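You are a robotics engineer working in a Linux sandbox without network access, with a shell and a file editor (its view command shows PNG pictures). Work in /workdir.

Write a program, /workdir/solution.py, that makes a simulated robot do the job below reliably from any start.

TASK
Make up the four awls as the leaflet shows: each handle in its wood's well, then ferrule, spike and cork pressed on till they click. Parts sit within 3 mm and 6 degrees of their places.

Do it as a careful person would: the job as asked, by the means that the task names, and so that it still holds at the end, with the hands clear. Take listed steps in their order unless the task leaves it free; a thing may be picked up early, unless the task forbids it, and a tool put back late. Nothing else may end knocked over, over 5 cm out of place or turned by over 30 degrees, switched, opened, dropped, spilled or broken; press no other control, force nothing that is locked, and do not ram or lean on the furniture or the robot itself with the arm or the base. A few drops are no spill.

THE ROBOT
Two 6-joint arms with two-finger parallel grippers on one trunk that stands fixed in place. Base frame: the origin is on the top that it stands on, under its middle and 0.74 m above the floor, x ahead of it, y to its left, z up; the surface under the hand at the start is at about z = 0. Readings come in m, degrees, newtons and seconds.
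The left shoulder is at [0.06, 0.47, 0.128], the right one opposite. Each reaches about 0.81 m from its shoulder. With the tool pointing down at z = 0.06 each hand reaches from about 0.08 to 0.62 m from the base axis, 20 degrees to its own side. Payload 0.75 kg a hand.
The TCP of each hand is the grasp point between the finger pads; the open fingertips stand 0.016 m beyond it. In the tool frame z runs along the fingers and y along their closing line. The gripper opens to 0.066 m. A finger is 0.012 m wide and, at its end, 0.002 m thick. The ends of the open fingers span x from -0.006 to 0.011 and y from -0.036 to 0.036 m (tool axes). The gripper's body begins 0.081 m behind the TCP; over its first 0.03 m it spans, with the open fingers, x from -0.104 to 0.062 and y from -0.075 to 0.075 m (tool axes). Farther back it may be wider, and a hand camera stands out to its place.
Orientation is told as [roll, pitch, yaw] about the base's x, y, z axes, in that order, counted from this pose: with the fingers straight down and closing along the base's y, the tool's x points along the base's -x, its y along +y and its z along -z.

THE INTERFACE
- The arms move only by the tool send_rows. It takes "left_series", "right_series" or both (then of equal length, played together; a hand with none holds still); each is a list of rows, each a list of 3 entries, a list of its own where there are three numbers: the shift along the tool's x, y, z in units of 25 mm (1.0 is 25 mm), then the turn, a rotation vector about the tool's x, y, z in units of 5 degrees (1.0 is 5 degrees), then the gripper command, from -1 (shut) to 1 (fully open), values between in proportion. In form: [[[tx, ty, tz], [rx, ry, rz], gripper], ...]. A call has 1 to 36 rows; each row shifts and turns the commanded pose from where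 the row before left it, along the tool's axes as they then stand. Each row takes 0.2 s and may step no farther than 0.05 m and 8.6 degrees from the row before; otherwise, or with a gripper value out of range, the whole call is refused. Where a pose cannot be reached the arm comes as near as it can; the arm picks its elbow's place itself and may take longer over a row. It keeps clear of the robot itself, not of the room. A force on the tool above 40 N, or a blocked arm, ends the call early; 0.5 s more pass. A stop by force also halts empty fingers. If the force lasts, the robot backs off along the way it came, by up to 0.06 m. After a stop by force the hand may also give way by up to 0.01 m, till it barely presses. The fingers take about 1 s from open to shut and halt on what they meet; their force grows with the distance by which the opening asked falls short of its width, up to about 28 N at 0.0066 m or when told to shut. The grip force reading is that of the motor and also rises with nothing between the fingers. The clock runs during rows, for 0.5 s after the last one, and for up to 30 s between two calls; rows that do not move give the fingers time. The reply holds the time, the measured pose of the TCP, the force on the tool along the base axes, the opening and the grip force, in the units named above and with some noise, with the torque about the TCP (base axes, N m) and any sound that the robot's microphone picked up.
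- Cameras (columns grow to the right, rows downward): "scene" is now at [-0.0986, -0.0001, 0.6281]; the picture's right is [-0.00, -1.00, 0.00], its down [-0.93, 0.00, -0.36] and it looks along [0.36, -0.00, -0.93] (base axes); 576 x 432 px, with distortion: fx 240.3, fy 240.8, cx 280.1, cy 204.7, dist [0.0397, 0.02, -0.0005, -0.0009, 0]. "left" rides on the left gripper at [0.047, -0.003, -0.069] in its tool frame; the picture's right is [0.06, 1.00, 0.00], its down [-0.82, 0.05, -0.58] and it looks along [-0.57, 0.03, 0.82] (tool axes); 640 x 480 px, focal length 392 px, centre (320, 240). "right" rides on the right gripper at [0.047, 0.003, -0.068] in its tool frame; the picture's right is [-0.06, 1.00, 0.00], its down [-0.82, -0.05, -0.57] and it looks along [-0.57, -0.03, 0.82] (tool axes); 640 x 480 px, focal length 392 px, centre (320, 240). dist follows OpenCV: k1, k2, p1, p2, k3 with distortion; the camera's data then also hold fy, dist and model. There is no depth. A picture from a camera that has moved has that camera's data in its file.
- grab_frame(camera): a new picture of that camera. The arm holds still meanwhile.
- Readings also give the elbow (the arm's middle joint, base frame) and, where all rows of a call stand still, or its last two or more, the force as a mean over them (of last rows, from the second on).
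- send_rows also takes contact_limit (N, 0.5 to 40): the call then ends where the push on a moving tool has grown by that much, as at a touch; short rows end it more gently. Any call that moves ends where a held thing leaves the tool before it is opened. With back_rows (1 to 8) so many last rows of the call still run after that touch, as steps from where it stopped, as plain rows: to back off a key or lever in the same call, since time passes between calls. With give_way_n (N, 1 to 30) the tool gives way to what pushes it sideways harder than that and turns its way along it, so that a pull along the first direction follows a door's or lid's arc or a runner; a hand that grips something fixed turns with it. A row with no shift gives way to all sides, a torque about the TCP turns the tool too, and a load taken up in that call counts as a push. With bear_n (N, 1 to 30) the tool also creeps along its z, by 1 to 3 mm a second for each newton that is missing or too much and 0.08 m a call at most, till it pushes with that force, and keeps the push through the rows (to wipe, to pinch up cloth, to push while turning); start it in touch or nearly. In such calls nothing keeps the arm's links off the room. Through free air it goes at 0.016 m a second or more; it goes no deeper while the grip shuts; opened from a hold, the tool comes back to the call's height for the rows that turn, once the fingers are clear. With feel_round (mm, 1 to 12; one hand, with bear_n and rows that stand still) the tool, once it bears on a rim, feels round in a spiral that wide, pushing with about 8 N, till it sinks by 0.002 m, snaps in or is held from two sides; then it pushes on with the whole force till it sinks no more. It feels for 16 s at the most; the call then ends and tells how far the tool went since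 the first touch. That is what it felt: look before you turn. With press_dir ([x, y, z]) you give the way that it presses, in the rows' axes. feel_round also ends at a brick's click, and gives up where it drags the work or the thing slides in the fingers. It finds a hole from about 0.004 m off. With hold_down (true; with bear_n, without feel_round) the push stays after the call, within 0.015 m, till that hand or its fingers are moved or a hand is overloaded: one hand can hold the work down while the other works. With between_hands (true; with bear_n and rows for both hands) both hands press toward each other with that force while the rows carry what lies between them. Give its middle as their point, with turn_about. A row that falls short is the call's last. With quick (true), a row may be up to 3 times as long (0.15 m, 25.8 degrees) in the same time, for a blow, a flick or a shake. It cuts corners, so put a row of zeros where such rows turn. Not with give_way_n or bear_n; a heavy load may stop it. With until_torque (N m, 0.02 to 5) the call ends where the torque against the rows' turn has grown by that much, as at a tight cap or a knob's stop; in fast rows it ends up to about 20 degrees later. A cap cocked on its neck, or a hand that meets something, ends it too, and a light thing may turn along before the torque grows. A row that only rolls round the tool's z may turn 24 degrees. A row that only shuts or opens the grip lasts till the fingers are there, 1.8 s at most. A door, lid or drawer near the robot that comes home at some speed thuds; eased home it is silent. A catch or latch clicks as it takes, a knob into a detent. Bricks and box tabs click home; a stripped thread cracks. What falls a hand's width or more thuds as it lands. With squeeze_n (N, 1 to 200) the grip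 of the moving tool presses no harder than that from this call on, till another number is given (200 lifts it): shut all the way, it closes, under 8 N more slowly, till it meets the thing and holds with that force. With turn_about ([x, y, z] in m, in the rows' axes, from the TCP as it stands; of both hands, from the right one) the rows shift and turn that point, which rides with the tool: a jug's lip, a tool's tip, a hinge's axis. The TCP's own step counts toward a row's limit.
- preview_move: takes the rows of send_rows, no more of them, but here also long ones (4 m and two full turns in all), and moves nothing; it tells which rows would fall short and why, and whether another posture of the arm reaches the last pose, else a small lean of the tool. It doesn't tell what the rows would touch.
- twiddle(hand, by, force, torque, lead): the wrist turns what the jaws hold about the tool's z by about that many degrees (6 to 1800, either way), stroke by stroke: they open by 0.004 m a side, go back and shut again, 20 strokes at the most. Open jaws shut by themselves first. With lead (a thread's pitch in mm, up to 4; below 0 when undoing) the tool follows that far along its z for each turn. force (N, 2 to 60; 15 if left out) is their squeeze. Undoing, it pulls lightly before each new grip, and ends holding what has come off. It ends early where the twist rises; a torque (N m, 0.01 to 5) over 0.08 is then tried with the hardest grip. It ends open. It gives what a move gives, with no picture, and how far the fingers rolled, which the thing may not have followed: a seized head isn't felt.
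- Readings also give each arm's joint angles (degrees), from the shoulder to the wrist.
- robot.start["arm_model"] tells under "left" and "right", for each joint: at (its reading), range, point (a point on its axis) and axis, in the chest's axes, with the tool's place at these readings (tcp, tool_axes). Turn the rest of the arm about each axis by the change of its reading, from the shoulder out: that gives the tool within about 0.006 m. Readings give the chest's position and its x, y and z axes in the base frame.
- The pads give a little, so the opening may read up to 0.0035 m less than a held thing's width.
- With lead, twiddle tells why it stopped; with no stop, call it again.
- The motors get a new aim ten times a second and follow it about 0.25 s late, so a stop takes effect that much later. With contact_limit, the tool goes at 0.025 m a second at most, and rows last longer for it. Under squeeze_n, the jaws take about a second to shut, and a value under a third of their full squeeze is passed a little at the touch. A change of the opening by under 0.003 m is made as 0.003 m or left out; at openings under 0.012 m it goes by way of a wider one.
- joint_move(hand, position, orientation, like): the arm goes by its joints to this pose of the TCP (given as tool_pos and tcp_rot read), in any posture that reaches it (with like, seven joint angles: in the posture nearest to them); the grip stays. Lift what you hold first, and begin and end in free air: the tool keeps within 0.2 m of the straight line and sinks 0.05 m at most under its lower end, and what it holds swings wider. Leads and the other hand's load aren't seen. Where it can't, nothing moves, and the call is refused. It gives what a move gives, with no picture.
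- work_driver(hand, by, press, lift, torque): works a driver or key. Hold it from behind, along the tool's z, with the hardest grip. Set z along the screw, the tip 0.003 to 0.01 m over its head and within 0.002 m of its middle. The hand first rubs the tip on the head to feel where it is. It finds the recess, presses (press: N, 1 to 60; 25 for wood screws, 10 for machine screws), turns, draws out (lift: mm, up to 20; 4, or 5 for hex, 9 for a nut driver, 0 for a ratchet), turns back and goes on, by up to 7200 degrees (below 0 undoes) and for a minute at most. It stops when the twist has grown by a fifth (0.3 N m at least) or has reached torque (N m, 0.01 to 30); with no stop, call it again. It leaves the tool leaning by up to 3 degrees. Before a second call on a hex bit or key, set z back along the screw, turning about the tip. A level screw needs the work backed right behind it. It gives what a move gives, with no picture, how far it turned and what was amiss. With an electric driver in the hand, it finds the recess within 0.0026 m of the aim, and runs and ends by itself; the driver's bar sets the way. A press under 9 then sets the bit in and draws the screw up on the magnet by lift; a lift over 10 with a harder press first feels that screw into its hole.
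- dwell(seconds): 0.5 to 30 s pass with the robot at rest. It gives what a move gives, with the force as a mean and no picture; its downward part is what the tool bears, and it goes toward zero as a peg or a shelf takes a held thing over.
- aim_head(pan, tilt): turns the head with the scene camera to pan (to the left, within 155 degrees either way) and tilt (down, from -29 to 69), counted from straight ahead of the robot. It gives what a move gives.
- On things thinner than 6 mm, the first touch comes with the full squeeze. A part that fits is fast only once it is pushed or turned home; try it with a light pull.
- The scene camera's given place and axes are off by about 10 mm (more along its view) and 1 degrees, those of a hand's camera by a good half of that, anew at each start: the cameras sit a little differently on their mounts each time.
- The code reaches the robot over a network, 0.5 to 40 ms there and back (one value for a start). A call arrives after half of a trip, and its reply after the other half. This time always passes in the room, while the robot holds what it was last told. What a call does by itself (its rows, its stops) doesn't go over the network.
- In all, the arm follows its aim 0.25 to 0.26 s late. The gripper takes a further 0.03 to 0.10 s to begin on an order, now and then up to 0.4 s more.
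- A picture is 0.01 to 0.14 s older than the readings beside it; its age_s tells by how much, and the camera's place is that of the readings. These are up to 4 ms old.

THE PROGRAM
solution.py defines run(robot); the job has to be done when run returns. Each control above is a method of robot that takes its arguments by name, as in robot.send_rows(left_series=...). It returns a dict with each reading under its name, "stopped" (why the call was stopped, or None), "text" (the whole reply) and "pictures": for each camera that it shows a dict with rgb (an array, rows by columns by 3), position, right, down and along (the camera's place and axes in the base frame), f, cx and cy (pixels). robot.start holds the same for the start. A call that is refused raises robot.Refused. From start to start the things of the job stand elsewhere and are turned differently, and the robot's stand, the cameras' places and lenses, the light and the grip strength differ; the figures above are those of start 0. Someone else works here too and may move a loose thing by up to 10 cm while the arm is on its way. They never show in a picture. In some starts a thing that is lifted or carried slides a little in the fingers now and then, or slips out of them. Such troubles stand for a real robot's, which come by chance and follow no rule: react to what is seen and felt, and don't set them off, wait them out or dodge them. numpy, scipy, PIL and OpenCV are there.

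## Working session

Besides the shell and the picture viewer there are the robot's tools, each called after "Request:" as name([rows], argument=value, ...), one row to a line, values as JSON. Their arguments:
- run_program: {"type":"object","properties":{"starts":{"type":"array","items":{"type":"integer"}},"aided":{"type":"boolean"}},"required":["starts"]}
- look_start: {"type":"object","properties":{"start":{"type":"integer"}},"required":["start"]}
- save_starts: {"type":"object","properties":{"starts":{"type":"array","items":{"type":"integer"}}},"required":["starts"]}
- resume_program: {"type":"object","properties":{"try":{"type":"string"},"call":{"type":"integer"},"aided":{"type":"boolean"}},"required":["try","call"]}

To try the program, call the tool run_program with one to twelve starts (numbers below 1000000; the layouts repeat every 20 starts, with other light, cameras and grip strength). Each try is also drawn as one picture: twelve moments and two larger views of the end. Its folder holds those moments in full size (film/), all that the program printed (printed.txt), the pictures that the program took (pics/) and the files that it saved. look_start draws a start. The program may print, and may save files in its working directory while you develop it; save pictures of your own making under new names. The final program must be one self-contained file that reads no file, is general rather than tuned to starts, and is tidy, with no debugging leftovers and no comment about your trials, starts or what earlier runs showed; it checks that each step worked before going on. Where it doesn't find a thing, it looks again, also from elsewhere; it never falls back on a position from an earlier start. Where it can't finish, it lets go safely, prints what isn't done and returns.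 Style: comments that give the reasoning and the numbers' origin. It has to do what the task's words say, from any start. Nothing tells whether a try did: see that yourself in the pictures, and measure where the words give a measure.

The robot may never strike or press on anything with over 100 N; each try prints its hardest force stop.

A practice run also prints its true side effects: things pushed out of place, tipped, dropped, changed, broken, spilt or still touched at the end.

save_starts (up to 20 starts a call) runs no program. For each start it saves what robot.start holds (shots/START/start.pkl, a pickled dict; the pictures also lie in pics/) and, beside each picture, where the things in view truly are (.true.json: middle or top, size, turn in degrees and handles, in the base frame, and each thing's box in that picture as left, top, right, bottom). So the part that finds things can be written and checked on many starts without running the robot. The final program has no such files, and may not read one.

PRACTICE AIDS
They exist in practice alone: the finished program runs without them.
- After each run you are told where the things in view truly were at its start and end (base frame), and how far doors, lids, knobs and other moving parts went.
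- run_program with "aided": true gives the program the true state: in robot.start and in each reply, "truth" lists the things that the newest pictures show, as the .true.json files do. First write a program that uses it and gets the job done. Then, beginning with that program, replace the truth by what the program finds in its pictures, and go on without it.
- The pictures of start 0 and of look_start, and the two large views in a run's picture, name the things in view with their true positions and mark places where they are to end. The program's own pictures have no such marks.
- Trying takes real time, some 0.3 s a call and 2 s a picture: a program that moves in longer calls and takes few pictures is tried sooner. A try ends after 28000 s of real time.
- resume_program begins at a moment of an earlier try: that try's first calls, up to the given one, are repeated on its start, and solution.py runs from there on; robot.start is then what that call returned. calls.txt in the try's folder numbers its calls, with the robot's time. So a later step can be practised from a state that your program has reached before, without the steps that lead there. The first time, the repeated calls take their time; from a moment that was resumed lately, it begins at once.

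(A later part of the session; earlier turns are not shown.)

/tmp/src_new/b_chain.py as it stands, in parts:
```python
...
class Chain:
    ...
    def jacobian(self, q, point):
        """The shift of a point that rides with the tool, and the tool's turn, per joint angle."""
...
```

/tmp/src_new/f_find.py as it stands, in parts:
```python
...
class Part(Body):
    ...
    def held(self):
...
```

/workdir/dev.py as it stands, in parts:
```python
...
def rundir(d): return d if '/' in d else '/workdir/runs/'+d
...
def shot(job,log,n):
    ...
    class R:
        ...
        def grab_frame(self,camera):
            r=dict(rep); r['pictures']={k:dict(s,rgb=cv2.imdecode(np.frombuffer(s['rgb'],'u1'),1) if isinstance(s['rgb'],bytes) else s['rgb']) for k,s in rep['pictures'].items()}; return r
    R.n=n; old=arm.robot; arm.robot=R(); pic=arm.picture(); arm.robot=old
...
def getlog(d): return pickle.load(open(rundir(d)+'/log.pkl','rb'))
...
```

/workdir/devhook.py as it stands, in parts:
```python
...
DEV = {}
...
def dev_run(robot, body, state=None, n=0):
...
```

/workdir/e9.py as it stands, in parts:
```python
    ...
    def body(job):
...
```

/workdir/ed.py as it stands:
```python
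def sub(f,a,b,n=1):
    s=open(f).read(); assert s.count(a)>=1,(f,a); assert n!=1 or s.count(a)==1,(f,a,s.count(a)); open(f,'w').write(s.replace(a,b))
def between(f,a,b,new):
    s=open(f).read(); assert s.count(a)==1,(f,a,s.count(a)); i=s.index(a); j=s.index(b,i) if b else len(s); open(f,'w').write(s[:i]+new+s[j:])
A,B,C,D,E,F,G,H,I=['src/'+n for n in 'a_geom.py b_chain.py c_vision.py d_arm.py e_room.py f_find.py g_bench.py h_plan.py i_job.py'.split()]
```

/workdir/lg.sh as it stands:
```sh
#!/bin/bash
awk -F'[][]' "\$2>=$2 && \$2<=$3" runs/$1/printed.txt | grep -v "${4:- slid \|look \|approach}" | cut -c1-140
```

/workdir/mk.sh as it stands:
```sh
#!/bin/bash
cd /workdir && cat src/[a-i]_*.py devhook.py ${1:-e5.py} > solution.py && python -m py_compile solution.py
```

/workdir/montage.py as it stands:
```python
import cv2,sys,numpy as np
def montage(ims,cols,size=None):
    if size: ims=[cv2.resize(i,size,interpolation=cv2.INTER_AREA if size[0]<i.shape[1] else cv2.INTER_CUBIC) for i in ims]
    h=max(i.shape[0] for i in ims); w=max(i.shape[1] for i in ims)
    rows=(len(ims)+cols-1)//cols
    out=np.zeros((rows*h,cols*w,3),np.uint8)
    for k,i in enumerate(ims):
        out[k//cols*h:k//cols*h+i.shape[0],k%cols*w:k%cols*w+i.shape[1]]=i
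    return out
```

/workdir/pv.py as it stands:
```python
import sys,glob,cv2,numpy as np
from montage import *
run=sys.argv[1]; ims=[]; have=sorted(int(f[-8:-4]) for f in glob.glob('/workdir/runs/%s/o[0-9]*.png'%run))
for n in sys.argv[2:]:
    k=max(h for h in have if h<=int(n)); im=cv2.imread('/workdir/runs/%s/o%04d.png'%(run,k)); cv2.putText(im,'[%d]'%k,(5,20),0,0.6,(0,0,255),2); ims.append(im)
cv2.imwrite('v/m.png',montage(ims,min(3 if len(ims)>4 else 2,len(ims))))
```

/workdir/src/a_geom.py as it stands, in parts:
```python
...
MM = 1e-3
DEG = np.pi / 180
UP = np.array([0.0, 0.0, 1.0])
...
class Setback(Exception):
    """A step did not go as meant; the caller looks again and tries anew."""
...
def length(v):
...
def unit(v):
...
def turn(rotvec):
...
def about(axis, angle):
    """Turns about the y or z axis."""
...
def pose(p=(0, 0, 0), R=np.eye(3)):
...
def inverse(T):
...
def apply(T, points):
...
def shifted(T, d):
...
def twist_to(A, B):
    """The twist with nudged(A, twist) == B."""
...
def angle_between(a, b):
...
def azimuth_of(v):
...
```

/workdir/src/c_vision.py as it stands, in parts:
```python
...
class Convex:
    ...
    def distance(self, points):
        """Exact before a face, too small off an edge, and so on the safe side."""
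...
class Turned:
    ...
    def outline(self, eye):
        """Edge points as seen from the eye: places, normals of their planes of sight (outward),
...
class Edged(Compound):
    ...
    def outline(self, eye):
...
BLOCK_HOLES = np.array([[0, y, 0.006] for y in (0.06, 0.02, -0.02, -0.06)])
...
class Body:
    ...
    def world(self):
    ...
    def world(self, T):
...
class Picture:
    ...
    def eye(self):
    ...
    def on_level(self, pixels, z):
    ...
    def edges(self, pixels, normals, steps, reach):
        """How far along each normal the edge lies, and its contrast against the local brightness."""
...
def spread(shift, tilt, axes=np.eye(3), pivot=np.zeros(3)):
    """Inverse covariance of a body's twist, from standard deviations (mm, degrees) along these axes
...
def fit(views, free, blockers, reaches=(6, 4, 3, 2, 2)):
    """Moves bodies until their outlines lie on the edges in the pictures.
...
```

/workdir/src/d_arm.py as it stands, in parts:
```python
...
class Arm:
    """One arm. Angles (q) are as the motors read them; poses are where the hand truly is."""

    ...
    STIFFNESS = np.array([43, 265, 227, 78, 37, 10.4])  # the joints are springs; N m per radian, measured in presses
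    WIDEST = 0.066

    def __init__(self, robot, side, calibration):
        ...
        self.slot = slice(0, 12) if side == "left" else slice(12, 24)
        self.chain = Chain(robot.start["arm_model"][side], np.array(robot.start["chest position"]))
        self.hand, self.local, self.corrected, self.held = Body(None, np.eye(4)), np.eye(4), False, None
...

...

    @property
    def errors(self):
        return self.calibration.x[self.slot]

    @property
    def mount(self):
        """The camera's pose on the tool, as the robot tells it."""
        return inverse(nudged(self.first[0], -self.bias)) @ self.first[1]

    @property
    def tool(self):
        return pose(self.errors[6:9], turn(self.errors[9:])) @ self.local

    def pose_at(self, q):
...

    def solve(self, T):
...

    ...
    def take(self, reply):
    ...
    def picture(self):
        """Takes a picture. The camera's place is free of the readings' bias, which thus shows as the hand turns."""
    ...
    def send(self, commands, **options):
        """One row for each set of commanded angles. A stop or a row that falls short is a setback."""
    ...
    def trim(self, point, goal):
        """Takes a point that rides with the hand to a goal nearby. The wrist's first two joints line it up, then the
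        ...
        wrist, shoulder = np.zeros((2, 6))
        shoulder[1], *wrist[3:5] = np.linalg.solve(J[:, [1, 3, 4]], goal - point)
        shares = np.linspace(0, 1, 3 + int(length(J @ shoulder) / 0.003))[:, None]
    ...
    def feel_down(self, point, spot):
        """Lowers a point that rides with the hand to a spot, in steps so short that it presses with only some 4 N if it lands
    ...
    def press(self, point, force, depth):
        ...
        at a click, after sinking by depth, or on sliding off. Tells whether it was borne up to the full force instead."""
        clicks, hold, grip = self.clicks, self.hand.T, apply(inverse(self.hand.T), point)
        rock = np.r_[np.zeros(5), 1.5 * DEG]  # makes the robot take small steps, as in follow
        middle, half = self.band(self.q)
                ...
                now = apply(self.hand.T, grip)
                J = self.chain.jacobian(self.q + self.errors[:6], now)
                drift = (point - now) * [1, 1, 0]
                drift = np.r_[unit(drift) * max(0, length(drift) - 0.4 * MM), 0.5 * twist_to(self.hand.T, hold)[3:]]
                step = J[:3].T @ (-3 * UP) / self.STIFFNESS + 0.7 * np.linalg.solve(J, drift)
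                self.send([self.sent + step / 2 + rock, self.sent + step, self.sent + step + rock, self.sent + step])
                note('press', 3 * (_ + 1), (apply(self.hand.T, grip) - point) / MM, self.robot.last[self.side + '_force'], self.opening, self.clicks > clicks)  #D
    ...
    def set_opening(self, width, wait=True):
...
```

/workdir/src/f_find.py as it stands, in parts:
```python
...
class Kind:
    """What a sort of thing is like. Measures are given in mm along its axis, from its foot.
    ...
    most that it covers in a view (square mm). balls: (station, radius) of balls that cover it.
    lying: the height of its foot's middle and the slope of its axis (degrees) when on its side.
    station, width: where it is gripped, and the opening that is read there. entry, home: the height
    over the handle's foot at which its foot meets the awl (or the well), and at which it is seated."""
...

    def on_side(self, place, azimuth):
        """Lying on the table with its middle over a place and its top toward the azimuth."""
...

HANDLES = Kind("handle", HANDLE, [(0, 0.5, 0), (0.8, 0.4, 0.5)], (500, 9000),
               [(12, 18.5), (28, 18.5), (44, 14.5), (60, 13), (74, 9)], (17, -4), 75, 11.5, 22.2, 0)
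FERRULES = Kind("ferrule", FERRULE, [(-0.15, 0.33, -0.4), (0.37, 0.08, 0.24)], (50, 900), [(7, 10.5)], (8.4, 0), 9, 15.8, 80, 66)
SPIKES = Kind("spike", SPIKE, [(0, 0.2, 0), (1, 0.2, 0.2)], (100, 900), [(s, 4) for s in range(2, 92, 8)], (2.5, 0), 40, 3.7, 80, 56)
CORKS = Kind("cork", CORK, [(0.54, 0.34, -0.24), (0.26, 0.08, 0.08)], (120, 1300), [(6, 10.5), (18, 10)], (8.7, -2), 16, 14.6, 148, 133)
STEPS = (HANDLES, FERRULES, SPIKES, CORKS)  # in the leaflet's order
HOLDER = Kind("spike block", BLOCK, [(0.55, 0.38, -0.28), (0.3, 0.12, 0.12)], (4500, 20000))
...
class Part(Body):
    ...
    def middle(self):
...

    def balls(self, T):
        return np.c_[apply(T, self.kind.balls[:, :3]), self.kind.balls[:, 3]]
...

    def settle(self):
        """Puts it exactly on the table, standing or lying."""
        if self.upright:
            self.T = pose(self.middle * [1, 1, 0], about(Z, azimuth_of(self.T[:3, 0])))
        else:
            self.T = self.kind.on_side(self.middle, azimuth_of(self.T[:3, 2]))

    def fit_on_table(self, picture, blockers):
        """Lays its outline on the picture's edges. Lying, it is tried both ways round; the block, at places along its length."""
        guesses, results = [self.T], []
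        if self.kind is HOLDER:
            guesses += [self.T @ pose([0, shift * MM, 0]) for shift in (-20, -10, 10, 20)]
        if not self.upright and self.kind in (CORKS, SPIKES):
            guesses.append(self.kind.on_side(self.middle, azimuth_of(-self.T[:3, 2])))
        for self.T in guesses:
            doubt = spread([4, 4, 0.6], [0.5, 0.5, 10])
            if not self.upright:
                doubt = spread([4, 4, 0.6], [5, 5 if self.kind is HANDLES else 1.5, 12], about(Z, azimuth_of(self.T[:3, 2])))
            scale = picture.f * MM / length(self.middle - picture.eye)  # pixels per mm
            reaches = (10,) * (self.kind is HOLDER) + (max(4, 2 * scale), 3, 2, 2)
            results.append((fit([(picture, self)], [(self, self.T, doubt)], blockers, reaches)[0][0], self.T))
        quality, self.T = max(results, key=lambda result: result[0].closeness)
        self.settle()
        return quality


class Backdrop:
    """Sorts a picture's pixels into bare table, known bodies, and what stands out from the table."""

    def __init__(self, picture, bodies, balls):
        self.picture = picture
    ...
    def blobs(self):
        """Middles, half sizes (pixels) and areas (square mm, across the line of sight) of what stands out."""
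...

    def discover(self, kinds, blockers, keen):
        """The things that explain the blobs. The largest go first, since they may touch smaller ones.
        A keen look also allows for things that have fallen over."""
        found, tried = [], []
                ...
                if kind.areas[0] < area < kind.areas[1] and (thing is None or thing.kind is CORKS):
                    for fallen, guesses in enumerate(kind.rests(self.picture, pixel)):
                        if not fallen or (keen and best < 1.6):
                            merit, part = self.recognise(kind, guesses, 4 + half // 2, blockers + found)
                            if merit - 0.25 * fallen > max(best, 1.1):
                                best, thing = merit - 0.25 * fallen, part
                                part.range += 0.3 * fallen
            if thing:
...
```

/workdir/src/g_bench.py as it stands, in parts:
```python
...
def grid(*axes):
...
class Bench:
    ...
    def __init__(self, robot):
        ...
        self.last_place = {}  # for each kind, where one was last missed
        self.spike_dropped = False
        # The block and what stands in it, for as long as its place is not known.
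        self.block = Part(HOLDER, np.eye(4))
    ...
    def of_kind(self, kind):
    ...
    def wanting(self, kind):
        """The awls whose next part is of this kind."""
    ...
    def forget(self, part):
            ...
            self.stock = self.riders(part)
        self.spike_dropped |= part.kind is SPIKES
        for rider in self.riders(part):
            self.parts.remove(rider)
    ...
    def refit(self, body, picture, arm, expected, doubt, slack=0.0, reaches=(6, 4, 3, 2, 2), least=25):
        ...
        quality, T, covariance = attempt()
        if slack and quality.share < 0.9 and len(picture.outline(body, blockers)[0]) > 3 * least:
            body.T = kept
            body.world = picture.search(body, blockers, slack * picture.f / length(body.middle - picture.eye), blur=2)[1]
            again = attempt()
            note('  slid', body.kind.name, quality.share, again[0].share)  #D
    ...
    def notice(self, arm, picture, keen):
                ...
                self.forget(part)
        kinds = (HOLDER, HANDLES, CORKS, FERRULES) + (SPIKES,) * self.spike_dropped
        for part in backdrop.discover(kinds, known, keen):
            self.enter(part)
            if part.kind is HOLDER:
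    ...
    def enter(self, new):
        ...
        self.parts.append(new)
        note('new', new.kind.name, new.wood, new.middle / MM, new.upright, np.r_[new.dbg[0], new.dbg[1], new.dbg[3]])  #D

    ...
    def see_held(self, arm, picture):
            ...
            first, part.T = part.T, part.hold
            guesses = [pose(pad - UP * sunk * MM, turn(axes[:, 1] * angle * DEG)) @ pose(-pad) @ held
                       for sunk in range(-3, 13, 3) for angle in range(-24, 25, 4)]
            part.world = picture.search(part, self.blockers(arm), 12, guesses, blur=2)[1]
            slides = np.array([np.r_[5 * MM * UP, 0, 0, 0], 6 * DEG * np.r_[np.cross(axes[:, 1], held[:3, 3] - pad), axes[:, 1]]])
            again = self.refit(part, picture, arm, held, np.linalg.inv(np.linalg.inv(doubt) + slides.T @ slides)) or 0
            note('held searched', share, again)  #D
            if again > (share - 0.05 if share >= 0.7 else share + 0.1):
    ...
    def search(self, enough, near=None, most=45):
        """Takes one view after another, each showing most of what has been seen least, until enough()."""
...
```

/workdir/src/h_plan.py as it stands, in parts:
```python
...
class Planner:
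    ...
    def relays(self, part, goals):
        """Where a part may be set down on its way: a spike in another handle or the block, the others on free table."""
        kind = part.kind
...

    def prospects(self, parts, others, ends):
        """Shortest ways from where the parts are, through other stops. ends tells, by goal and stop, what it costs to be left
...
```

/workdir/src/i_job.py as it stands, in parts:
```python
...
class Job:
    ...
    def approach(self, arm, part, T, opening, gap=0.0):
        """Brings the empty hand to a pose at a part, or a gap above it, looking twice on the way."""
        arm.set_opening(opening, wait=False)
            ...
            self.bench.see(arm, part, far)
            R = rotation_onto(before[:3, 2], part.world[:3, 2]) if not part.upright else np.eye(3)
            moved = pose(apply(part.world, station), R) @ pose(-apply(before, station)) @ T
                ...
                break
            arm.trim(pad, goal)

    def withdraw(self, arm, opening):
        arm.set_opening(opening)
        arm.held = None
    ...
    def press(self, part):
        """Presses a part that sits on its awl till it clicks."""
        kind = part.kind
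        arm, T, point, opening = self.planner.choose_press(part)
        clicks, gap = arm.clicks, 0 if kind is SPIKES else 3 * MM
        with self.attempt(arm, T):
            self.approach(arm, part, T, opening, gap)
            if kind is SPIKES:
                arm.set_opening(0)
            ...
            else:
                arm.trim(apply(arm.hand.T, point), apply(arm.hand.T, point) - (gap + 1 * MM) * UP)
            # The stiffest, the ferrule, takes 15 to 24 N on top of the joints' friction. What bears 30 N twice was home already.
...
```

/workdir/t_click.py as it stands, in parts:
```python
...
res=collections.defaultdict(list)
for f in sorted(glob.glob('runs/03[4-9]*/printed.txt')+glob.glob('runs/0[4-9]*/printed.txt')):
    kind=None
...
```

```bash
cd /workdir && cat > t_slide.py <<'EOF'
from dev import *
np.set_printoptions(precision=1)
for run in sys.argv[1:]:
    log=None; txt=open(rundir(run)+'/printed.txt').read().split('\n'); grip=None; out=[]; srch=''
    for l in txt:
        w=l.replace('[',' ').replace(']',' ').split()
        if len(w)<3 or not w[0].isdigit(): continue
        n=int(w[0])
        if w[1]=='grip': grip=(n,w[2])
        if w[1]=='held' and w[2]=='searched': srch='%s>%s'%(w[3],w[4])
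        if w[1]=='held' and w[2]!='searched' and grip:
            tw=np.array(w[3:9],float)
            if length(tw[:3])>2.5 or length(tw[3:])>3:
                log=log or getlog(run); C=log[n][2]['pictures'][log[n][1]['camera']]['position']
                tr=[t for t in log[n][2].get('truth',[]) if grip[1] in t['name'] and 'block' not in t['name']]
                t=min(tr,key=lambda t:length(np.array(C)-t['centre']),default={})
                out.append('%s %d(+%d) %s %s est %s turn %.1f true tilt %s'%(run[:3]+'/'+run[9:],n,n-grip[0],grip[1],srch,tw[:3],length(tw[3:]),t.get('tilt')))
            srch=''
    if out: print('\n'.join(out[:6]))
EOF
timeout 550 python t_slide.py $(ls runs | grep '^03[3-7]') 2>&1 | cut -c1-110
```

```text
033/0 116(+5) handle  est [-0.8  2.3 -0.6] turn 1.6 true tilt 2
033/0 173(+3) ferrule  est [ 0.5 -1.5 -2.0] turn 3.3 true tilt 1
033/0 213(+3) ferrule  est [ 0.5 -1.5 -1.6] turn 3.1 true tilt 1
033/0 252(+3) ferrule  est [-0.4  1.3 -1.5] turn 4.3 true tilt 1
033/0 546(+3) cork 0.41>0.66 est [-1.2  0.5  2.9] turn 3.5 true tilt 0
033/1 694(+3) cork  est [0.1 1.3 1.3] turn 3.2 true tilt 92
034/0 131(+12) handle 0.92>0.83 est [ 1.9 -1.7  0.5] turn 0.7 true tilt 1
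034/6 91(+5) handle 0.93>0.96 est [-1.0  1.9 -4.8] turn 1.8 true tilt 2
034/8 117(+5) handle 0.68>0.98 est [ 0.4  0.1 -4.2] turn 0.8 true tilt 0
035/3 165(+8) handle 0.92>0.93 est [-0.7  1.7 -2.2] turn 1.4 true tilt 1
035/3 583(+11) cork 0.42>0.82 est [-0.4  2.6 -2.5] turn 2.8 true tilt 4
035/3 881(+6) cork 0.65>0.70 est [-1.9 -0.9  1.6] turn 1.0 true tilt 90
035/3 883(+8) cork 0.72>0.71 est [-1.6 -0.7  1.8] turn 1.5 true tilt 91
036/8 98(+3) handle 0.93>0.96 est [ 0.5 -0.2 -4.2] turn 0.3 true tilt 0
036/8 125(+3) handle 0.92>0.93 est [ 3.3 -1.5  0.7] turn 2.8 true tilt 2
036/8 157(+8) handle 0.66>0.79 est [-4.5  3.2  0.1] turn 3.9 true tilt 2
036/8 545(+3) ferrule 1.00>0.97 est [ 0.5  0.1 -3.0] turn 0.8 true tilt 1
037/11 398(+3) spike 0.62>0.82 est [ 4.7 -2.3 -4.5] turn 6.6 true tilt 0
037/4 672(+3) cork 0.88>0.80 est [ 0.6 -0.1  2.7] turn 1.3 true tilt 92
037/7 173(+6) handle 0.88>0.91 est [-1.3  1.8 -2.0] turn 2.1 true tilt 3
037/7 730(+6) cork 0.70>0.85 est [-2.1 -2.2  0.2] turn 2.1 true tilt 92
```

```bash
cd /workdir && ./lg.sh 037_start5 316 329 | grep -v "see \|plan" | cut -c1-100; ./lg.sh 037_start9 672 685 | grep -v "see \|plan" | cut -c1-100;  ./lg.sh 037_start9 866 877 | grep -v "see \|plan" | cut -c1-100; ./lg.sh 037_start9 729 765 | grep "wedged\|straighten\|stop\|held\|SETB" | cut -c1-100
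```

```text
[318] base 0.94 part 0.96 [ 0.3 -0.5 66.4] [-0.4 -0.0]
[320] base 0.96 part 0.96 [ 0.3 -0.4 66.5] [-0.5 -0.1]
[321] trim [ 0.5 -1.5  2.3]
[322] trim [ 0.1 -1.0  1.9]
[325] press 3 [-0.6  0.9 -0.3] [-0.4, 2.0, 7.5] 0.01 False
[326] press 6 [-2.4  1.6 -1.3] [0.5, -2.2, 10.6] 0.01 False
[674] base 0.92 part 0.97 [ -0.4   0.0 133.0] [ 0.4 -0.1]
[676] base 0.92 part 0.96 [ -0.5   0.2 133.0] [ 0.6 -0.8]
[677] trim [ 0.7 -1.6  0.5]
[678] trim [ 0.1 -0.5 -0.3]
[680] press 3 [-0.8  1.4 -2.4] [2.4, -3.6, 11.5] 0.00 False
[681] press 6 [-0.8  1.6 -2.6] [0.8, -0.9, 11.0] 0.00 False
[682] press 9 [-1.3  2.7 -3.1] [-2.5, 2.7, 9.9] 0.00 False
[868] base 0.85 part 0.97 [ -0.1  -0.4 133.0] [0.3 0.6]
[870] base 0.93 part 0.96 [ -0.1  -0.6 133.0] [0.3 0.9]
[871] trim [ 0.3  0.5 -0.5]
[873] press 3 [-0.1 -0.9 -1.1] [4.5, 5.7, 14.9] 0.00 False
[874] press 6 [-1.1 -2.3 -1.4] [-2.4, -4.1, 9.9] 0.00 False
[729] held 0.83 [-0.1 -0.0 -0.7 -0.0 -0.0  0.5]
[729] stop True [363.7  -9.0 143.1] [0.0 0.0 1.0] 3.63 q [  34.1   51.0   52.2   70.9   86.9 -103.1]
[733] held 0.79 [ 0.6  0.1 -0.6  0.5 -0.5 -0.0]
[735] wedged? 0.17 0 [  0.0 -96.0 -22.2] [0.0 0.0]
[735] SETBACK an awl did not stand upright
[739] stop False [ 169.0 -147.9    8.7] [ 0.5  0.9 -0.0] 6.48 q [66.4 41.1 81.1  9.6 83.6  7.8]
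[742] held 0.79 [ 0.0 -1.1 -1.0  0.1 -0.1  0.5]
[744] held 0.77 [ 0.1 -1.5 -1.2  0.0 -0.1  0.7]
[757] straighten 3.60 [0.1 0.2]
```

```bash
cd /workdir && ./lg.sh 037_start9 730 735 zzz | cut -c1-110; python pv.py 037_start9 733 735
```

```text
[733] look right False [0.0 0.0 0.0 0.0 0.0 0.0]
[733] base None [  0.0 -96.0 -22.2] [0.0 0.0]
[733] held 0.79 [ 0.6  0.1 -0.6  0.5 -0.5 -0.0]
[734] slid [ 0.5 -1.4 -2.6 -0.4 -0.3  0.0] [-1.0 -0.4  2.9 -4.5 -0.6 -2.8] [ 2.8  0.7  6.7  0.5 -5.8 -5.7]
[735] look right False [0.0 0.0 0.0 0.0 0.0 0.0]
[735] wedged? 0.17 0 [  0.0 -96.0 -22.2] [0.0 0.0]
[735] SETBACK an awl did not stand upright
```

View /workdir/v/m.png

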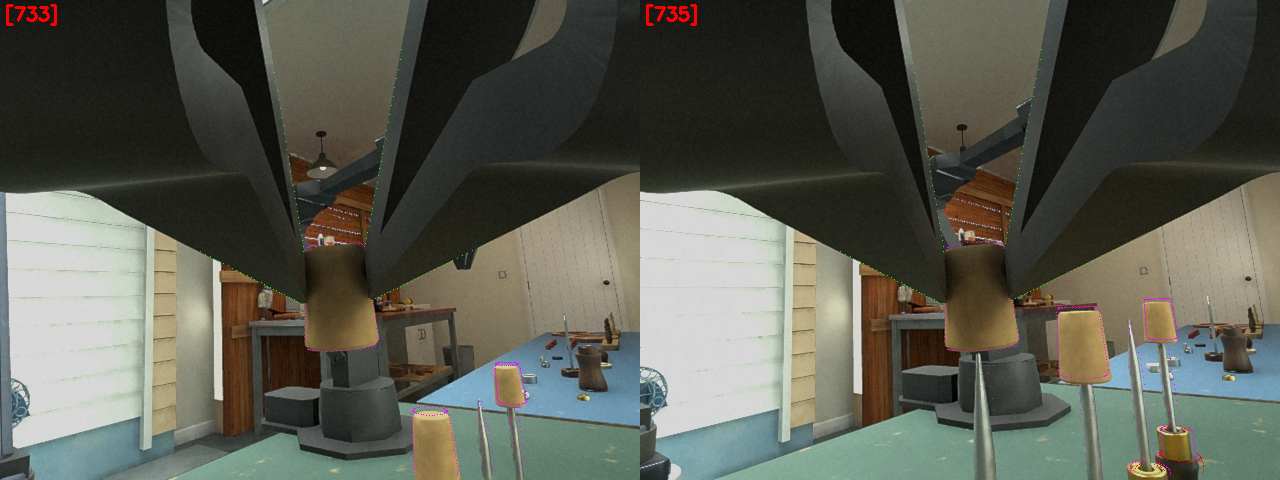

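```bash
cd /workdir && cat > /tmp/e5.py <<'EOF'
from ed import *
# slack search by whichever member shows most
sub(G,"""        if slack and quality.share < 0.9 and len(picture.outline(body, blockers)[0]) > 3 * least:
            body.T = kept
            body.world = picture.search(body, blockers, slack * picture.f / length(body.middle - picture.eye), blur=2)[1]
""","""        if slack and quality.share < 0.9 and quality.count > 2 * least:
            body.T = kept
            lead = max((part for _, part in views), key=lambda part: len(picture.outline(part, blockers)[0]))
            found = picture.search(lead, blockers, slack * picture.f / length(lead.middle - picture.eye), blur=2)[1]
            body.world = shifted(body.world, (found - lead.world)[:3, 3])
""")
sub(G,"""            guesses = [pose(pad - UP * sunk * MM, turn(axes[:, 1] * angle * DEG)) @ pose(-pad) @ held
                       for sunk in range(-3, 13, 3) for angle in range(-24, 25, 4)]
""","""            # A spike tilted toward the camera looks just like one that has slid, so there the tilt is taken on trust.
            swing = (0.8 if part.kind is SPIKES else 4) * DEG
            guesses = [pose(pad - UP * sunk * MM, turn(axes[:, 1] * swing * k)) @ pose(-pad) @ held for sunk in range(-3, 13, 3) for k in range(-4, 5)]
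""")
sub(G,"6 * DEG * np.r_[np.cross(axes[:, 1], held[:3, 3] - pad), axes[:, 1]]]","swing * np.r_[np.cross(axes[:, 1], held[:3, 3] - pad), axes[:, 1]]]")
# press
sub(D,"""        clicks, hold, grip = self.clicks, self.hand.T, apply(inverse(self.hand.T), point)
""","""        clicks, grip = self.clicks, apply(inverse(self.hand.T), point)
""")
sub(D,"""                J = self.chain.jacobian(self.q + self.errors[:6], now)
                drift = (point - now) * [1, 1, 0]
                drift = np.r_[unit(drift) * max(0, length(drift) - 0.4 * MM), 0.5 * twist_to(self.hand.T, hold)[3:]]
                step = J[:3].T @ (-3 * UP) / self.STIFFNESS + 0.7 * np.linalg.solve(J, drift)
""","""                J = self.chain.jacobian(self.q + self.errors[:6], now)[:3]
                step = J.T @ (-3 * UP) / self.STIFFNESS
                step[self.NIMBLE] += 0.7 * np.linalg.solve(J[:, self.NIMBLE], (point - now) * [1, 1, 0])
""")
sub(D,"    WIDEST = 0.066","    NIMBLE = [1, 3, 4]  # the shoulder and the wrist's first two joints, which make the small moves\n    WIDEST = 0.066")
sub(D,"np.linalg.solve(J[:, [1, 3, 4]], goal - point)","np.linalg.solve(J[:, self.NIMBLE], goal - point)")
sub(I,"""            arm.trim(pad, goal)

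""","""            arm.trim(pad, goal)
        return T

""")
sub(I,"a gap above it, looking twice on the way.\"\"\"","a gap above it, looking twice on the way. Returns the pose as corrected.\"\"\"")
sub(I,"""            self.approach(arm, part, T, opening, gap)
            if kind is SPIKES:""","""            T = self.approach(arm, part, T, opening, gap)
            if kind is SPIKES:""")
sub(I,"arm.trim(apply(arm.hand.T, point), apply(arm.hand.T, point) - (gap + 1 * MM) * UP)","arm.feel_down(apply(arm.hand.T, point), apply(T, point) - 7 * MM * UP)")
# general rests
between(F,"    def on_side(self, place, azimuth):","HANDLES = Kind(","""    def laid(self, place, azimuth, slope):
        \"\"\"Touching the table, with its middle over a place and its axis rising toward the azimuth by the slope.\"\"\"
        R = about(Z, azimuth) @ about(Y, np.pi / 2 - slope)
        lowest = (self.shape.profile @ [-np.cos(slope), np.sin(slope)]).min()
        return pose([*(place - R @ self.middle)[:2], -lowest], R)

    def on_side(self, place, azimuth):
        return self.laid(place, azimuth, self.lying * DEG)

    def rests(self, picture, pixel):
        \"\"\"The ways in which it can rest with its middle at a pixel: first those in which it is laid
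        out, then those in which it may end after a fall, and last those in which it leans on something.\"\"\"
        if self is HOLDER:
            place = picture.on_level(pixel, self.middle[2]) * [1, 1, 0]
            return [[pose(place, about(Z, a)) for a in np.radians(np.arange(-90, 90, 8))]]

        def poses(slope):
            place = picture.on_level(pixel, apply(self.laid(UP, 0, slope * DEG), self.middle)[2])
            around = 1 if abs(slope) == 90 else 360 if self is HANDLES or slope != self.lying else 180
            return [self.laid(place, a * DEG, slope * DEG) for a in range(0, around, 4 if self is SPIKES else 18)]

        lying, upright = poses(self.lying), poses(90)
        if self in (CORKS, FERRULES):
            return [lying, upright] if self is CORKS else [upright, lying]
        leaning = [T for slope in ((-25, 20, 40, 60) if self is HANDLES else (18, 30, 45, 60)) for T in poses(slope)]
        return [upright, lying, leaning] if self is HANDLES else [lying, [], leaning]


""")
sub(F,"""    lying: the height of its foot's middle and the slope of its axis (degrees) when on its side.
""","""    lying: the slope of its axis (degrees) when on its side.
""")
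sub(F,"(17, -4), 75","-4, 75"); sub(F,"(8.4, 0), 9","0, 9"); sub(F,"(2.5, 0), 40","0, 40"); sub(F,"(8.7, -2), 16","-3, 16")
between(F,"    @property\n    def upright(self):","    def balls(self, T):","""    @property
    def slope(self):
        return np.pi / 2 - angle_between(self.world[:3, 2], UP)

    @property
    def on_end(self):
        return abs(self.slope) > 75 * DEG

    @property
    def leaning(self):
        return not self.on_end and self.kind in (HANDLES, SPIKES) and abs(self.slope - self.kind.lying * DEG) > 9 * DEG

""")
between(F,"    def settle(self):","class Backdrop:","""    def settle(self):
        \"\"\"Puts it exactly on the table.\"\"\"
        if self.kind is HOLDER:
            self.T = pose(self.middle * [1, 1, 0], about(Z, azimuth_of(self.T[:3, 0])))
        else:
            slope = np.sign(self.slope) * np.pi / 2 if self.on_end else self.slope if self.leaning or self.kind is HANDLES else self.kind.lying * DEG
            self.T = self.kind.laid(self.middle, azimuth_of(self.T[:3, 2]), slope)

    def fit_on_table(self, picture, blockers):
        \"\"\"Lays its outline on the picture's edges. A cork or spike is tried both ways round; the block, at places along its length.\"\"\"
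        guesses, results = [self.T], []
        if self.kind is HOLDER:
            guesses += [self.T @ pose([0, shift * MM, 0]) for shift in (-20, -10, 10, 20)]
        if self.kind in (CORKS, SPIKES):
            guesses.append(self.kind.laid(self.middle, azimuth_of(-self.T[:3, 2]), -self.slope if self.on_end or self.leaning else self.slope))
        for self.T in guesses:
            doubt = spread([4, 4, 0.6], [0.5, 0.5, 10])
            if not self.on_end:
                pitch = 12 if self.leaning else 5 if self.kind is HANDLES else 1.5
                lower_end = self.T[:3, 2] * self.shape.height * (self.leaning and self.slope < 0)
                doubt = spread([4, 4, 0.6], [5, pitch, 12], about(Z, azimuth_of(self.T[:3, 2])), lower_end)
            scale = picture.f * MM / length(self.middle - picture.eye)  # pixels per mm
            reaches = (10,) * (self.kind is HOLDER or self.leaning) + (max(4, 2 * scale), 3, 2, 2)
            results.append((fit([(picture, self)], [(self, self.T, doubt)], blockers, reaches)[0][0], self.T))
        quality, self.T = max(results, key=lambda result: result[0].closeness)
        self.settle()
        return quality


""")
sub(F,"""    def discover(self, kinds, blockers, keen):
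        \"\"\"The things that explain the blobs. The largest go first, since they may touch smaller ones.
        A keen look also allows for things that have fallen over.\"\"\"""","""    def discover(self, kinds, blockers):
        \"\"\"The things that explain the blobs. The largest go first, since they may touch smaller ones.
        For each kind it is given how many of its ways of resting are to be tried.\"\"\"""")
sub(F,"""                    for fallen, guesses in enumerate(kind.rests(self.picture, pixel)):
                        if not fallen or (keen and best < 1.6):
""","""                    for fallen, guesses in enumerate(kind.rests(self.picture, pixel)[:kinds[kind]]):
                        if guesses and (not fallen or best < 1.6):
""")
sub(F,"if merit - 0.25 * fallen > max(best, 1.1):\n                                best, thing = merit - 0.25 * fallen, part","if merit - 0.25 * bool(fallen) > max(best, 1.1):\n                                best, thing = merit - 0.25 * bool(fallen), part")
sub(F,"part.range += 0.3 * fallen","part.range += 0.3 * bool(fallen)")
sub(G,"        self.spike_dropped = False\n","        self.missed = set()  # the kinds of which one has gone missing, and may have fallen\n")
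sub(G,"        self.spike_dropped |= part.kind is SPIKES\n","        self.missed.add(part.kind)\n")
sub(G,"""        kinds = (HOLDER, HANDLES, CORKS, FERRULES) + (SPIKES,) * self.spike_dropped
        for part in backdrop.discover(kinds, known, keen):
""","""        kinds = {kind: (kind is not SPIKES or kind in self.missed) * (1 + keen + (keen and kind in self.missed))
                 for kind in (HOLDER, HANDLES, CORKS, FERRULES, SPIKES)}
        for part in backdrop.discover(kinds, known):
""")
sub(G,"new.upright","new.slope / DEG")
sub(I,"if not part.upright else np.eye(3)","if not part.on_end else np.eye(3)")
between(H,"        kind = part.kind\n        if kind is SPIKES:\n            stops","    def prospects(","""        kind, stops = part.kind, []
        lying = kind is CORKS or part.slope < 75 * DEG  # a fallen part may have to be turned before it can be set up
        if kind is SPIKES:
            holes = [Stop(kind, pose(UP * kind.home), handle) for handle in self.bench.wanting(kind)]
            holes += [Stop(kind, pose(hole), block) for block in self.bench.of_kind(HOLDER) for hole in BLOCK_HOLES]
            taken = self.bench.of_kind(SPIKES) + goals
            stops = [stop for stop in holes if all(length(stop.world[:3, 3] - other.world[:3, 3]) > 0.015 for other in taken)]
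        spots = np.pad(grid(np.arange(0.1, 0.5, 0.0125), np.arange(-0.35, 0.4, 0.0125)), ((0, 0), (0, 1)))
        free = self.elbow_room(part, spots) - lying * (kind.shape.height / 2 - 0.012)
        # Roomy spots near the middle, where both arms reach, come first; each further one keeps its distance.
        cost = length(spots - [0.24, 0, 0]) + 3 * np.maximum(0, 0.06 - free) + 9 * (free < 0.035)
        for count in range(18 if lying else 8):
            spot = spots[cost.argmin()]
            cost += 9 * (length(spots - spot) < 0.04 + 0.004 * count)
            if count < 8 and kind is not SPIKES:
                stops.append(Stop(kind, pose(spot), spins=SPINS[::2]))
            if lying:
                stops += [Stop(kind, kind.on_side(spot, a), spins=SPINS[::18]) for a in np.radians(np.arange(15 * (count % 2), 360, 30))]
        return stops

""")
sub(H,"a spike in another handle or the block, the others on free table.","on free table, or a spike in another handle or the block.")
EOF
python /tmp/e5.py && grep -n "upright" src/*.py | cut -c1-120
cat > e10.py <<'EOF'
# drops parts on purpose, to practise the recovery
def run(robot):
    rng = np.random.default_rng(int(robot.start['left_tool_pos'][0] * 1e4 + robot.start['right_tool_pos'][1] * -1e7) + SEED)
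    DEV['most'] = 30; drops = {}; send, take = Arm.send, Job.take
    def _take(self, arm, part, T):
        k = part.kind.name; DEV['drop'] = None
        if drops.get(k, 0) < 1 and rng.random() < 0.5:
            drops[k] = drops.get(k, 0) + 1; DEV['drop'] = 2 if rng.random() < 0.6 else 3
        return take(self, arm, part, T)
    def _send(self, commands, **o):
        if self.held and DEV.get('drop'):
            DEV['drop'] -= 1
            if not DEV['drop']:
                k = int(len(commands) * rng.uniform(0.4, 0.85)); send(self, commands[:k]); self.set_opening(self.held.kind.width + 0.012)
                note('DROPPED', self.held.kind.name, self.held.middle / MM); self.send([self.sent] * 6); self.set_opening(0)
                raise Setback('dropped on purpose')
        return send(self, commands, **o)
    Arm.send, Job.take = _send, _take
    dev_run(robot, lambda job: job.run())
SEED = 1
EOF
./mk.sh e10.py && python lint.py; cat t_surv.py | head -30
```

```text
src/b_chain.py:7:    the upper arm's tilt from upright, the elbow's bend, and the wrist's roll, pitch and roll."""
src/f_find.py:46:        lying, upright = poses(self.lying), poses(90)
src/f_find.py:48:            return [lying, upright] if self is CORKS else [upright, lying]
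src/f_find.py:50:        return [upright, lying, leaning] if self is HANDLES else [lying, [], leaning]
src/g_bench.py:212:        """A handle stands upright on its flat foot, with about a millimetre of play in its well. Its
src/g_bench.py:230:            raise Setback("an awl did not stand upright")
src/g_bench.py:233:    def see_wedged(self, arm, picture, handle, upright_share):
src/g_bench.py:241:        note('wedged?', upright_share, share, handle.T[:3, 3] / MM, handle.T[:2, 2] / DEG)  #D
src/g_bench.py:242:        if share > max(0.6, upright_share + 0.12):
src/g_bench.py:245:        return upright_share
src/i_job.py:92:        """Sets a wedged awl upright by its topmost part. Tells whether there was one."""
unused ['BOX_EDGES', 'base64', 'os', 'run']
unused methods ['persistent_id', 'persistent_load']
odd attrs []
from dev import *
import dev
LOG=[]
def note(*a): LOG.append((N,)+a)
dev.note=note
T=pickle.load(open('allT.pkl','rb')); mode=int(sys.argv[1])
for s in map(int,sys.argv[2:]):
    d='%s_start%d'%('027' if s<10 else '028',s); log=getlog(d); ck=pickle.load(open(rundir(d)+'/checks.pkl','rb')); n0=min(ck); job=load(d,n0); b=job.bench; LOG.clear(); t0=time.time()
    for i,N in enumerate(frames(log,n0+1)[:24]):
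        arm,pic=shot(job,log,N); b.notice(arm,pic,keen=i>=mode)
    out=[]
    for t in T[s]:
        k=[k for k in STEPS if k.name in t['name']]
        if not k: continue
        e=min([length((p.middle-t['centre'])[:2]) for p in b.of_kind(k[0])],default=1)
        if e>0.011: out.append((t['name'],t['centre'][:2],round(e*1e3)))
    print(s,[len(b.of_kind(k)) for k in STEPS],'views',i+1,'last new',max(l[0] for l in LOG if l[1] in('new','block')),out,[(l[0],l[2],l[3][:2].round().tolist()) for l in LOG if l[1]=='forget'],'t%.0f'%(time.time()-t0),flush=True)
```

```bash
cd /workdir && ls && wc -l src/*.py && cat mk.sh && cat e10.py && cat e5.py && cat devhook.py
```

```text
__pycache__
allT.pkl
an.py
band.pkl
calfits.pkl
cmpf.py
dev.py
devhook.py
dips.py
e1.py
e10.py
e2.py
e3.py
e4.py
e5.py
e6.py
e7.py
e8.py
e9.py
ed.py
fing.pkl
heard.py
lg.sh
lint.py
map.py
mk.sh
montage.py
old
p1.py
p10.py
p11.py
p2.py
p3.py
p4.py
p5.py
p6.py
p7.py
p8.py
p9.py
pics
plot.py
pv.py
pz.py
rackfit.pkl
racks.pkl
runs
sb.sh
sheet.py
shots
solution.py
src
start0
t_band.py
t_band2.py
t_band3.py
t_band4.py
t_blk.py
t_c16.py
t_click.py
t_cmd.py
t_colour.py
t_det.py
t_h.py
t_j.py
t_j2.py
t_j3.py
t_j4.py
t_j5.py
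t_label.py
t_p2.py
t_p3.py
t_palm.py
t_plan.py
t_rel.py
t_slide.py
t_surv.py
t_tilt.py
t_time.py
t_tr.py
t_wedge.py
t_x.py
top0.py
top1.py
v
vis0.py
   102 src/a_geom.py
    41 src/b_chain.py
   417 src/c_vision.py
   266 src/d_arm.py
   129 src/e_room.py
   295 src/f_find.py
   342 src/g_bench.py
   255 src/h_plan.py
   329 src/i_job.py
  2176 total
#!/bin/bash
cd /workdir && cat src/[a-i]_*.py devhook.py ${1:-e5.py} > solution.py && python -m py_compile solution.py
# drops parts on purpose, to practise the recovery
def run(robot):
    rng = np.random.default_rng(int(robot.start['left_tool_pos'][0] * 1e4 + robot.start['right_tool_pos'][1] * -1e7) + SEED)
    DEV['most'] = 30; drops = {}; send, take = Arm.send, Job.take
    def _take(self, arm, part, T):
        k = part.kind.name; DEV['drop'] = None
        if drops.get(k, 0) < 1 and rng.random() < 0.5:
            drops[k] = drops.get(k, 0) + 1; DEV['drop'] = 2 if rng.random() < 0.6 else 3
        return take(self, arm, part, T)
    def _send(self, commands, **o):
        if self.held and DEV.get('drop'):
            DEV['drop'] -= 1
            if not DEV['drop']:
                k = int(len(commands) * rng.uniform(0.4, 0.85)); send(self, commands[:k]); self.set_opening(self.held.kind.width + 0.012)
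                note('DROPPED', self.held.kind.name, self.held.middle / MM); self.send([self.sent] * 6); self.set_opening(0)
                raise Setback('dropped on purpose')
        return send(self, commands, **o)
    Arm.send, Job.take = _send, _take
    dev_run(robot, lambda job: job.run())
SEED = 1
def run(robot):
    dev_run(robot, lambda job: job.run())


# ======== development only ========
import pickle, time, sys, os, traceback, io, base64
np.set_printoptions(precision=1, suppress=True, linewidth=190, floatmode='fixed')
TW = np.array([1e3, 1e3, 1e3, 57.3, 57.3, 57.3])
DEV = {}
def note(*a):
    r = DEV.get('robot')
    print('[%d]' % r.n if r else '', *[('%.2f' % x if isinstance(x, (float, np.floating)) else x) for x in a], flush=True)
def draw(pic, bodies, blockers, gain=None):
    im = np.clip(pic.rgb[:, :, ::-1] * (gain or min(2.5, 215 / np.percentile(pic.rgb, 95))), 0, 255).astype('u1')
    for b in bodies:
        col = (0, 0, 255) if isinstance(b, Part) and b.kind is HANDLES else (255, 0, 255) if isinstance(b, Part) else (0, 255, 0)
        px = np.round(pic.outline(b, blockers)[1]).astype(int); im[px[:, 1], px[:, 0]] = col
    return im[::-1, ::-1].copy()
def _names(): return {k: v for k, v in globals().items() if isinstance(v, (type, Kind, Turned, Compound)) and k[0] != '_' and k[0].isupper() and k != 'Rotation'}
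def freeze(o):
    ids = {id(v): k for k, v in _names().items()}
    class P(pickle.Pickler):
        def persistent_id(self, x): return 'robot' if isinstance(x, Logged) else ids.get(id(x))
    f = io.BytesIO(); P(f).dump(o); return f.getvalue()
def thaw(data, robot):
    class U(pickle.Unpickler):
        def persistent_load(self, k): return robot if k == 'robot' else globals()[k]
    return U(io.BytesIO(data)).load()
class Abort(BaseException): pass
class Logged:
    """Logs every call; replays a log when there is no real robot."""
    def __init__(self, robot, replay=None, n=0):
        self.real, self.replay, self.n = robot, replay, n
        self.log = {}; self.start = self.last = robot.start if robot else replay[n][2]; self.Refused = getattr(robot, 'Refused', KeyError); self.spent = 0
        self.log[n] = ('start', {}, {k: v for k, v in self.start.items()}); self.checks = {}; self.truth = []; self.pending = None; self.job = None; self.stop_at = None; DEV['robot'] = self
    def flush(self):
        if self.pending and self.job and self.real:
            n, arm, pic = self.pending; b = self.job.bench
            cv2.imwrite('o%04d.png' % n, draw(pic, [arm.hand, b.rack] + b.parts, b.blockers(arm)), [cv2.IMWRITE_PNG_COMPRESSION, 1])
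            for t in self.truth if self.checks else []:
                k = [k for k in STEPS if k.name in t['name']]; key = (t['name'], *np.round(t['centre'], 2))
                if k and key not in DEV.setdefault('odd', []) and min([length(p.middle - t['centre']) for p in b.of_kind(k[0])], default=1) > 0.022:
                    DEV['odd'].append(key); note('TRUTH unmodelled', t['name'], np.array(t['centre']) * 1e3, t['tilt'])
        self.pending = None
    def check(self):
        self.checks[self.n] = freeze(self.job)
    def __getattr__(self, name):
        def call(**kw):
            self.flush(); n = self.n + 1
            if self.real is None:
                if n not in self.replay or self.replay[n][0] != name or n == self.stop_at: raise Abort(n, name)
                rep = self.replay[n][2]
                for s in rep.get('pictures', {}).values():
                    if isinstance(s['rgb'], bytes): s['rgb'] = cv2.imdecode(np.frombuffer(s['rgb'], 'u1'), 1)
            else:
                t = time.time()
                try: rep = getattr(self.real, name)(**kw)
                except self.Refused as e:
                    note('REFUSED', name, e); raise
                self.spent += time.time() - t
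                small = dict(rep); small['pictures'] = {k: dict(s, rgb=cv2.imencode('.png', s['rgb'])[1].tobytes()) for k, s in (rep.get('pictures') or {}).items()} if name == 'grab_frame' else {}
                self.log[n] = (name, kw, small)
            self.n = n
            if name != 'grab_frame': self.last = rep
            elif rep.get('truth'): self.truth = rep['truth']
            if rep.get('stopped') or rep.get('heard'): note('!!', rep.get('stopped'), rep.get('heard'))
            return rep
        return call
_picture, _advance, _recover = Arm.picture, Job.advance, Job.recover
def _pic(self):
    p = _picture(self); self.robot.pending = (self.robot.n, self, p); DEV['pic'] = p; DEV['arm'] = self; return p
def _adv(self, kind, early=False):
    self.robot.check(); return _advance(self, kind, early)
def _rec(self):
    DEV['setbacks'] = DEV.get('setbacks', 0) + 1
    if DEV['setbacks'] > DEV.get('most', 8): raise Abort('too many setbacks')
    return _recover(self)
Arm.picture, Job.advance, Job.recover = _pic, _adv, _rec
def dev_run(robot, body, state=None, n=0):
    robot = Logged(robot, n=n); t0 = time.time(); c0 = time.process_time()
    job = robot.job = thaw(state, robot) if state else Job(robot)
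    try: body(job)
    except (Exception, Abort): traceback.print_exc(file=sys.stdout)
    finally:
        robot.flush(); robot.check(); pickle.dump(robot.checks, open('checks.pkl', 'wb')); pickle.dump(robot.log, open('log.pkl', 'wb'))
        print('spent %.0f of %.0f s, cpu %.0f, calls %d, t %.0f' % (robot.spent, time.time() - t0, time.process_time() - c0, robot.n, robot.last['t'])); print(' ' * 2700)
```

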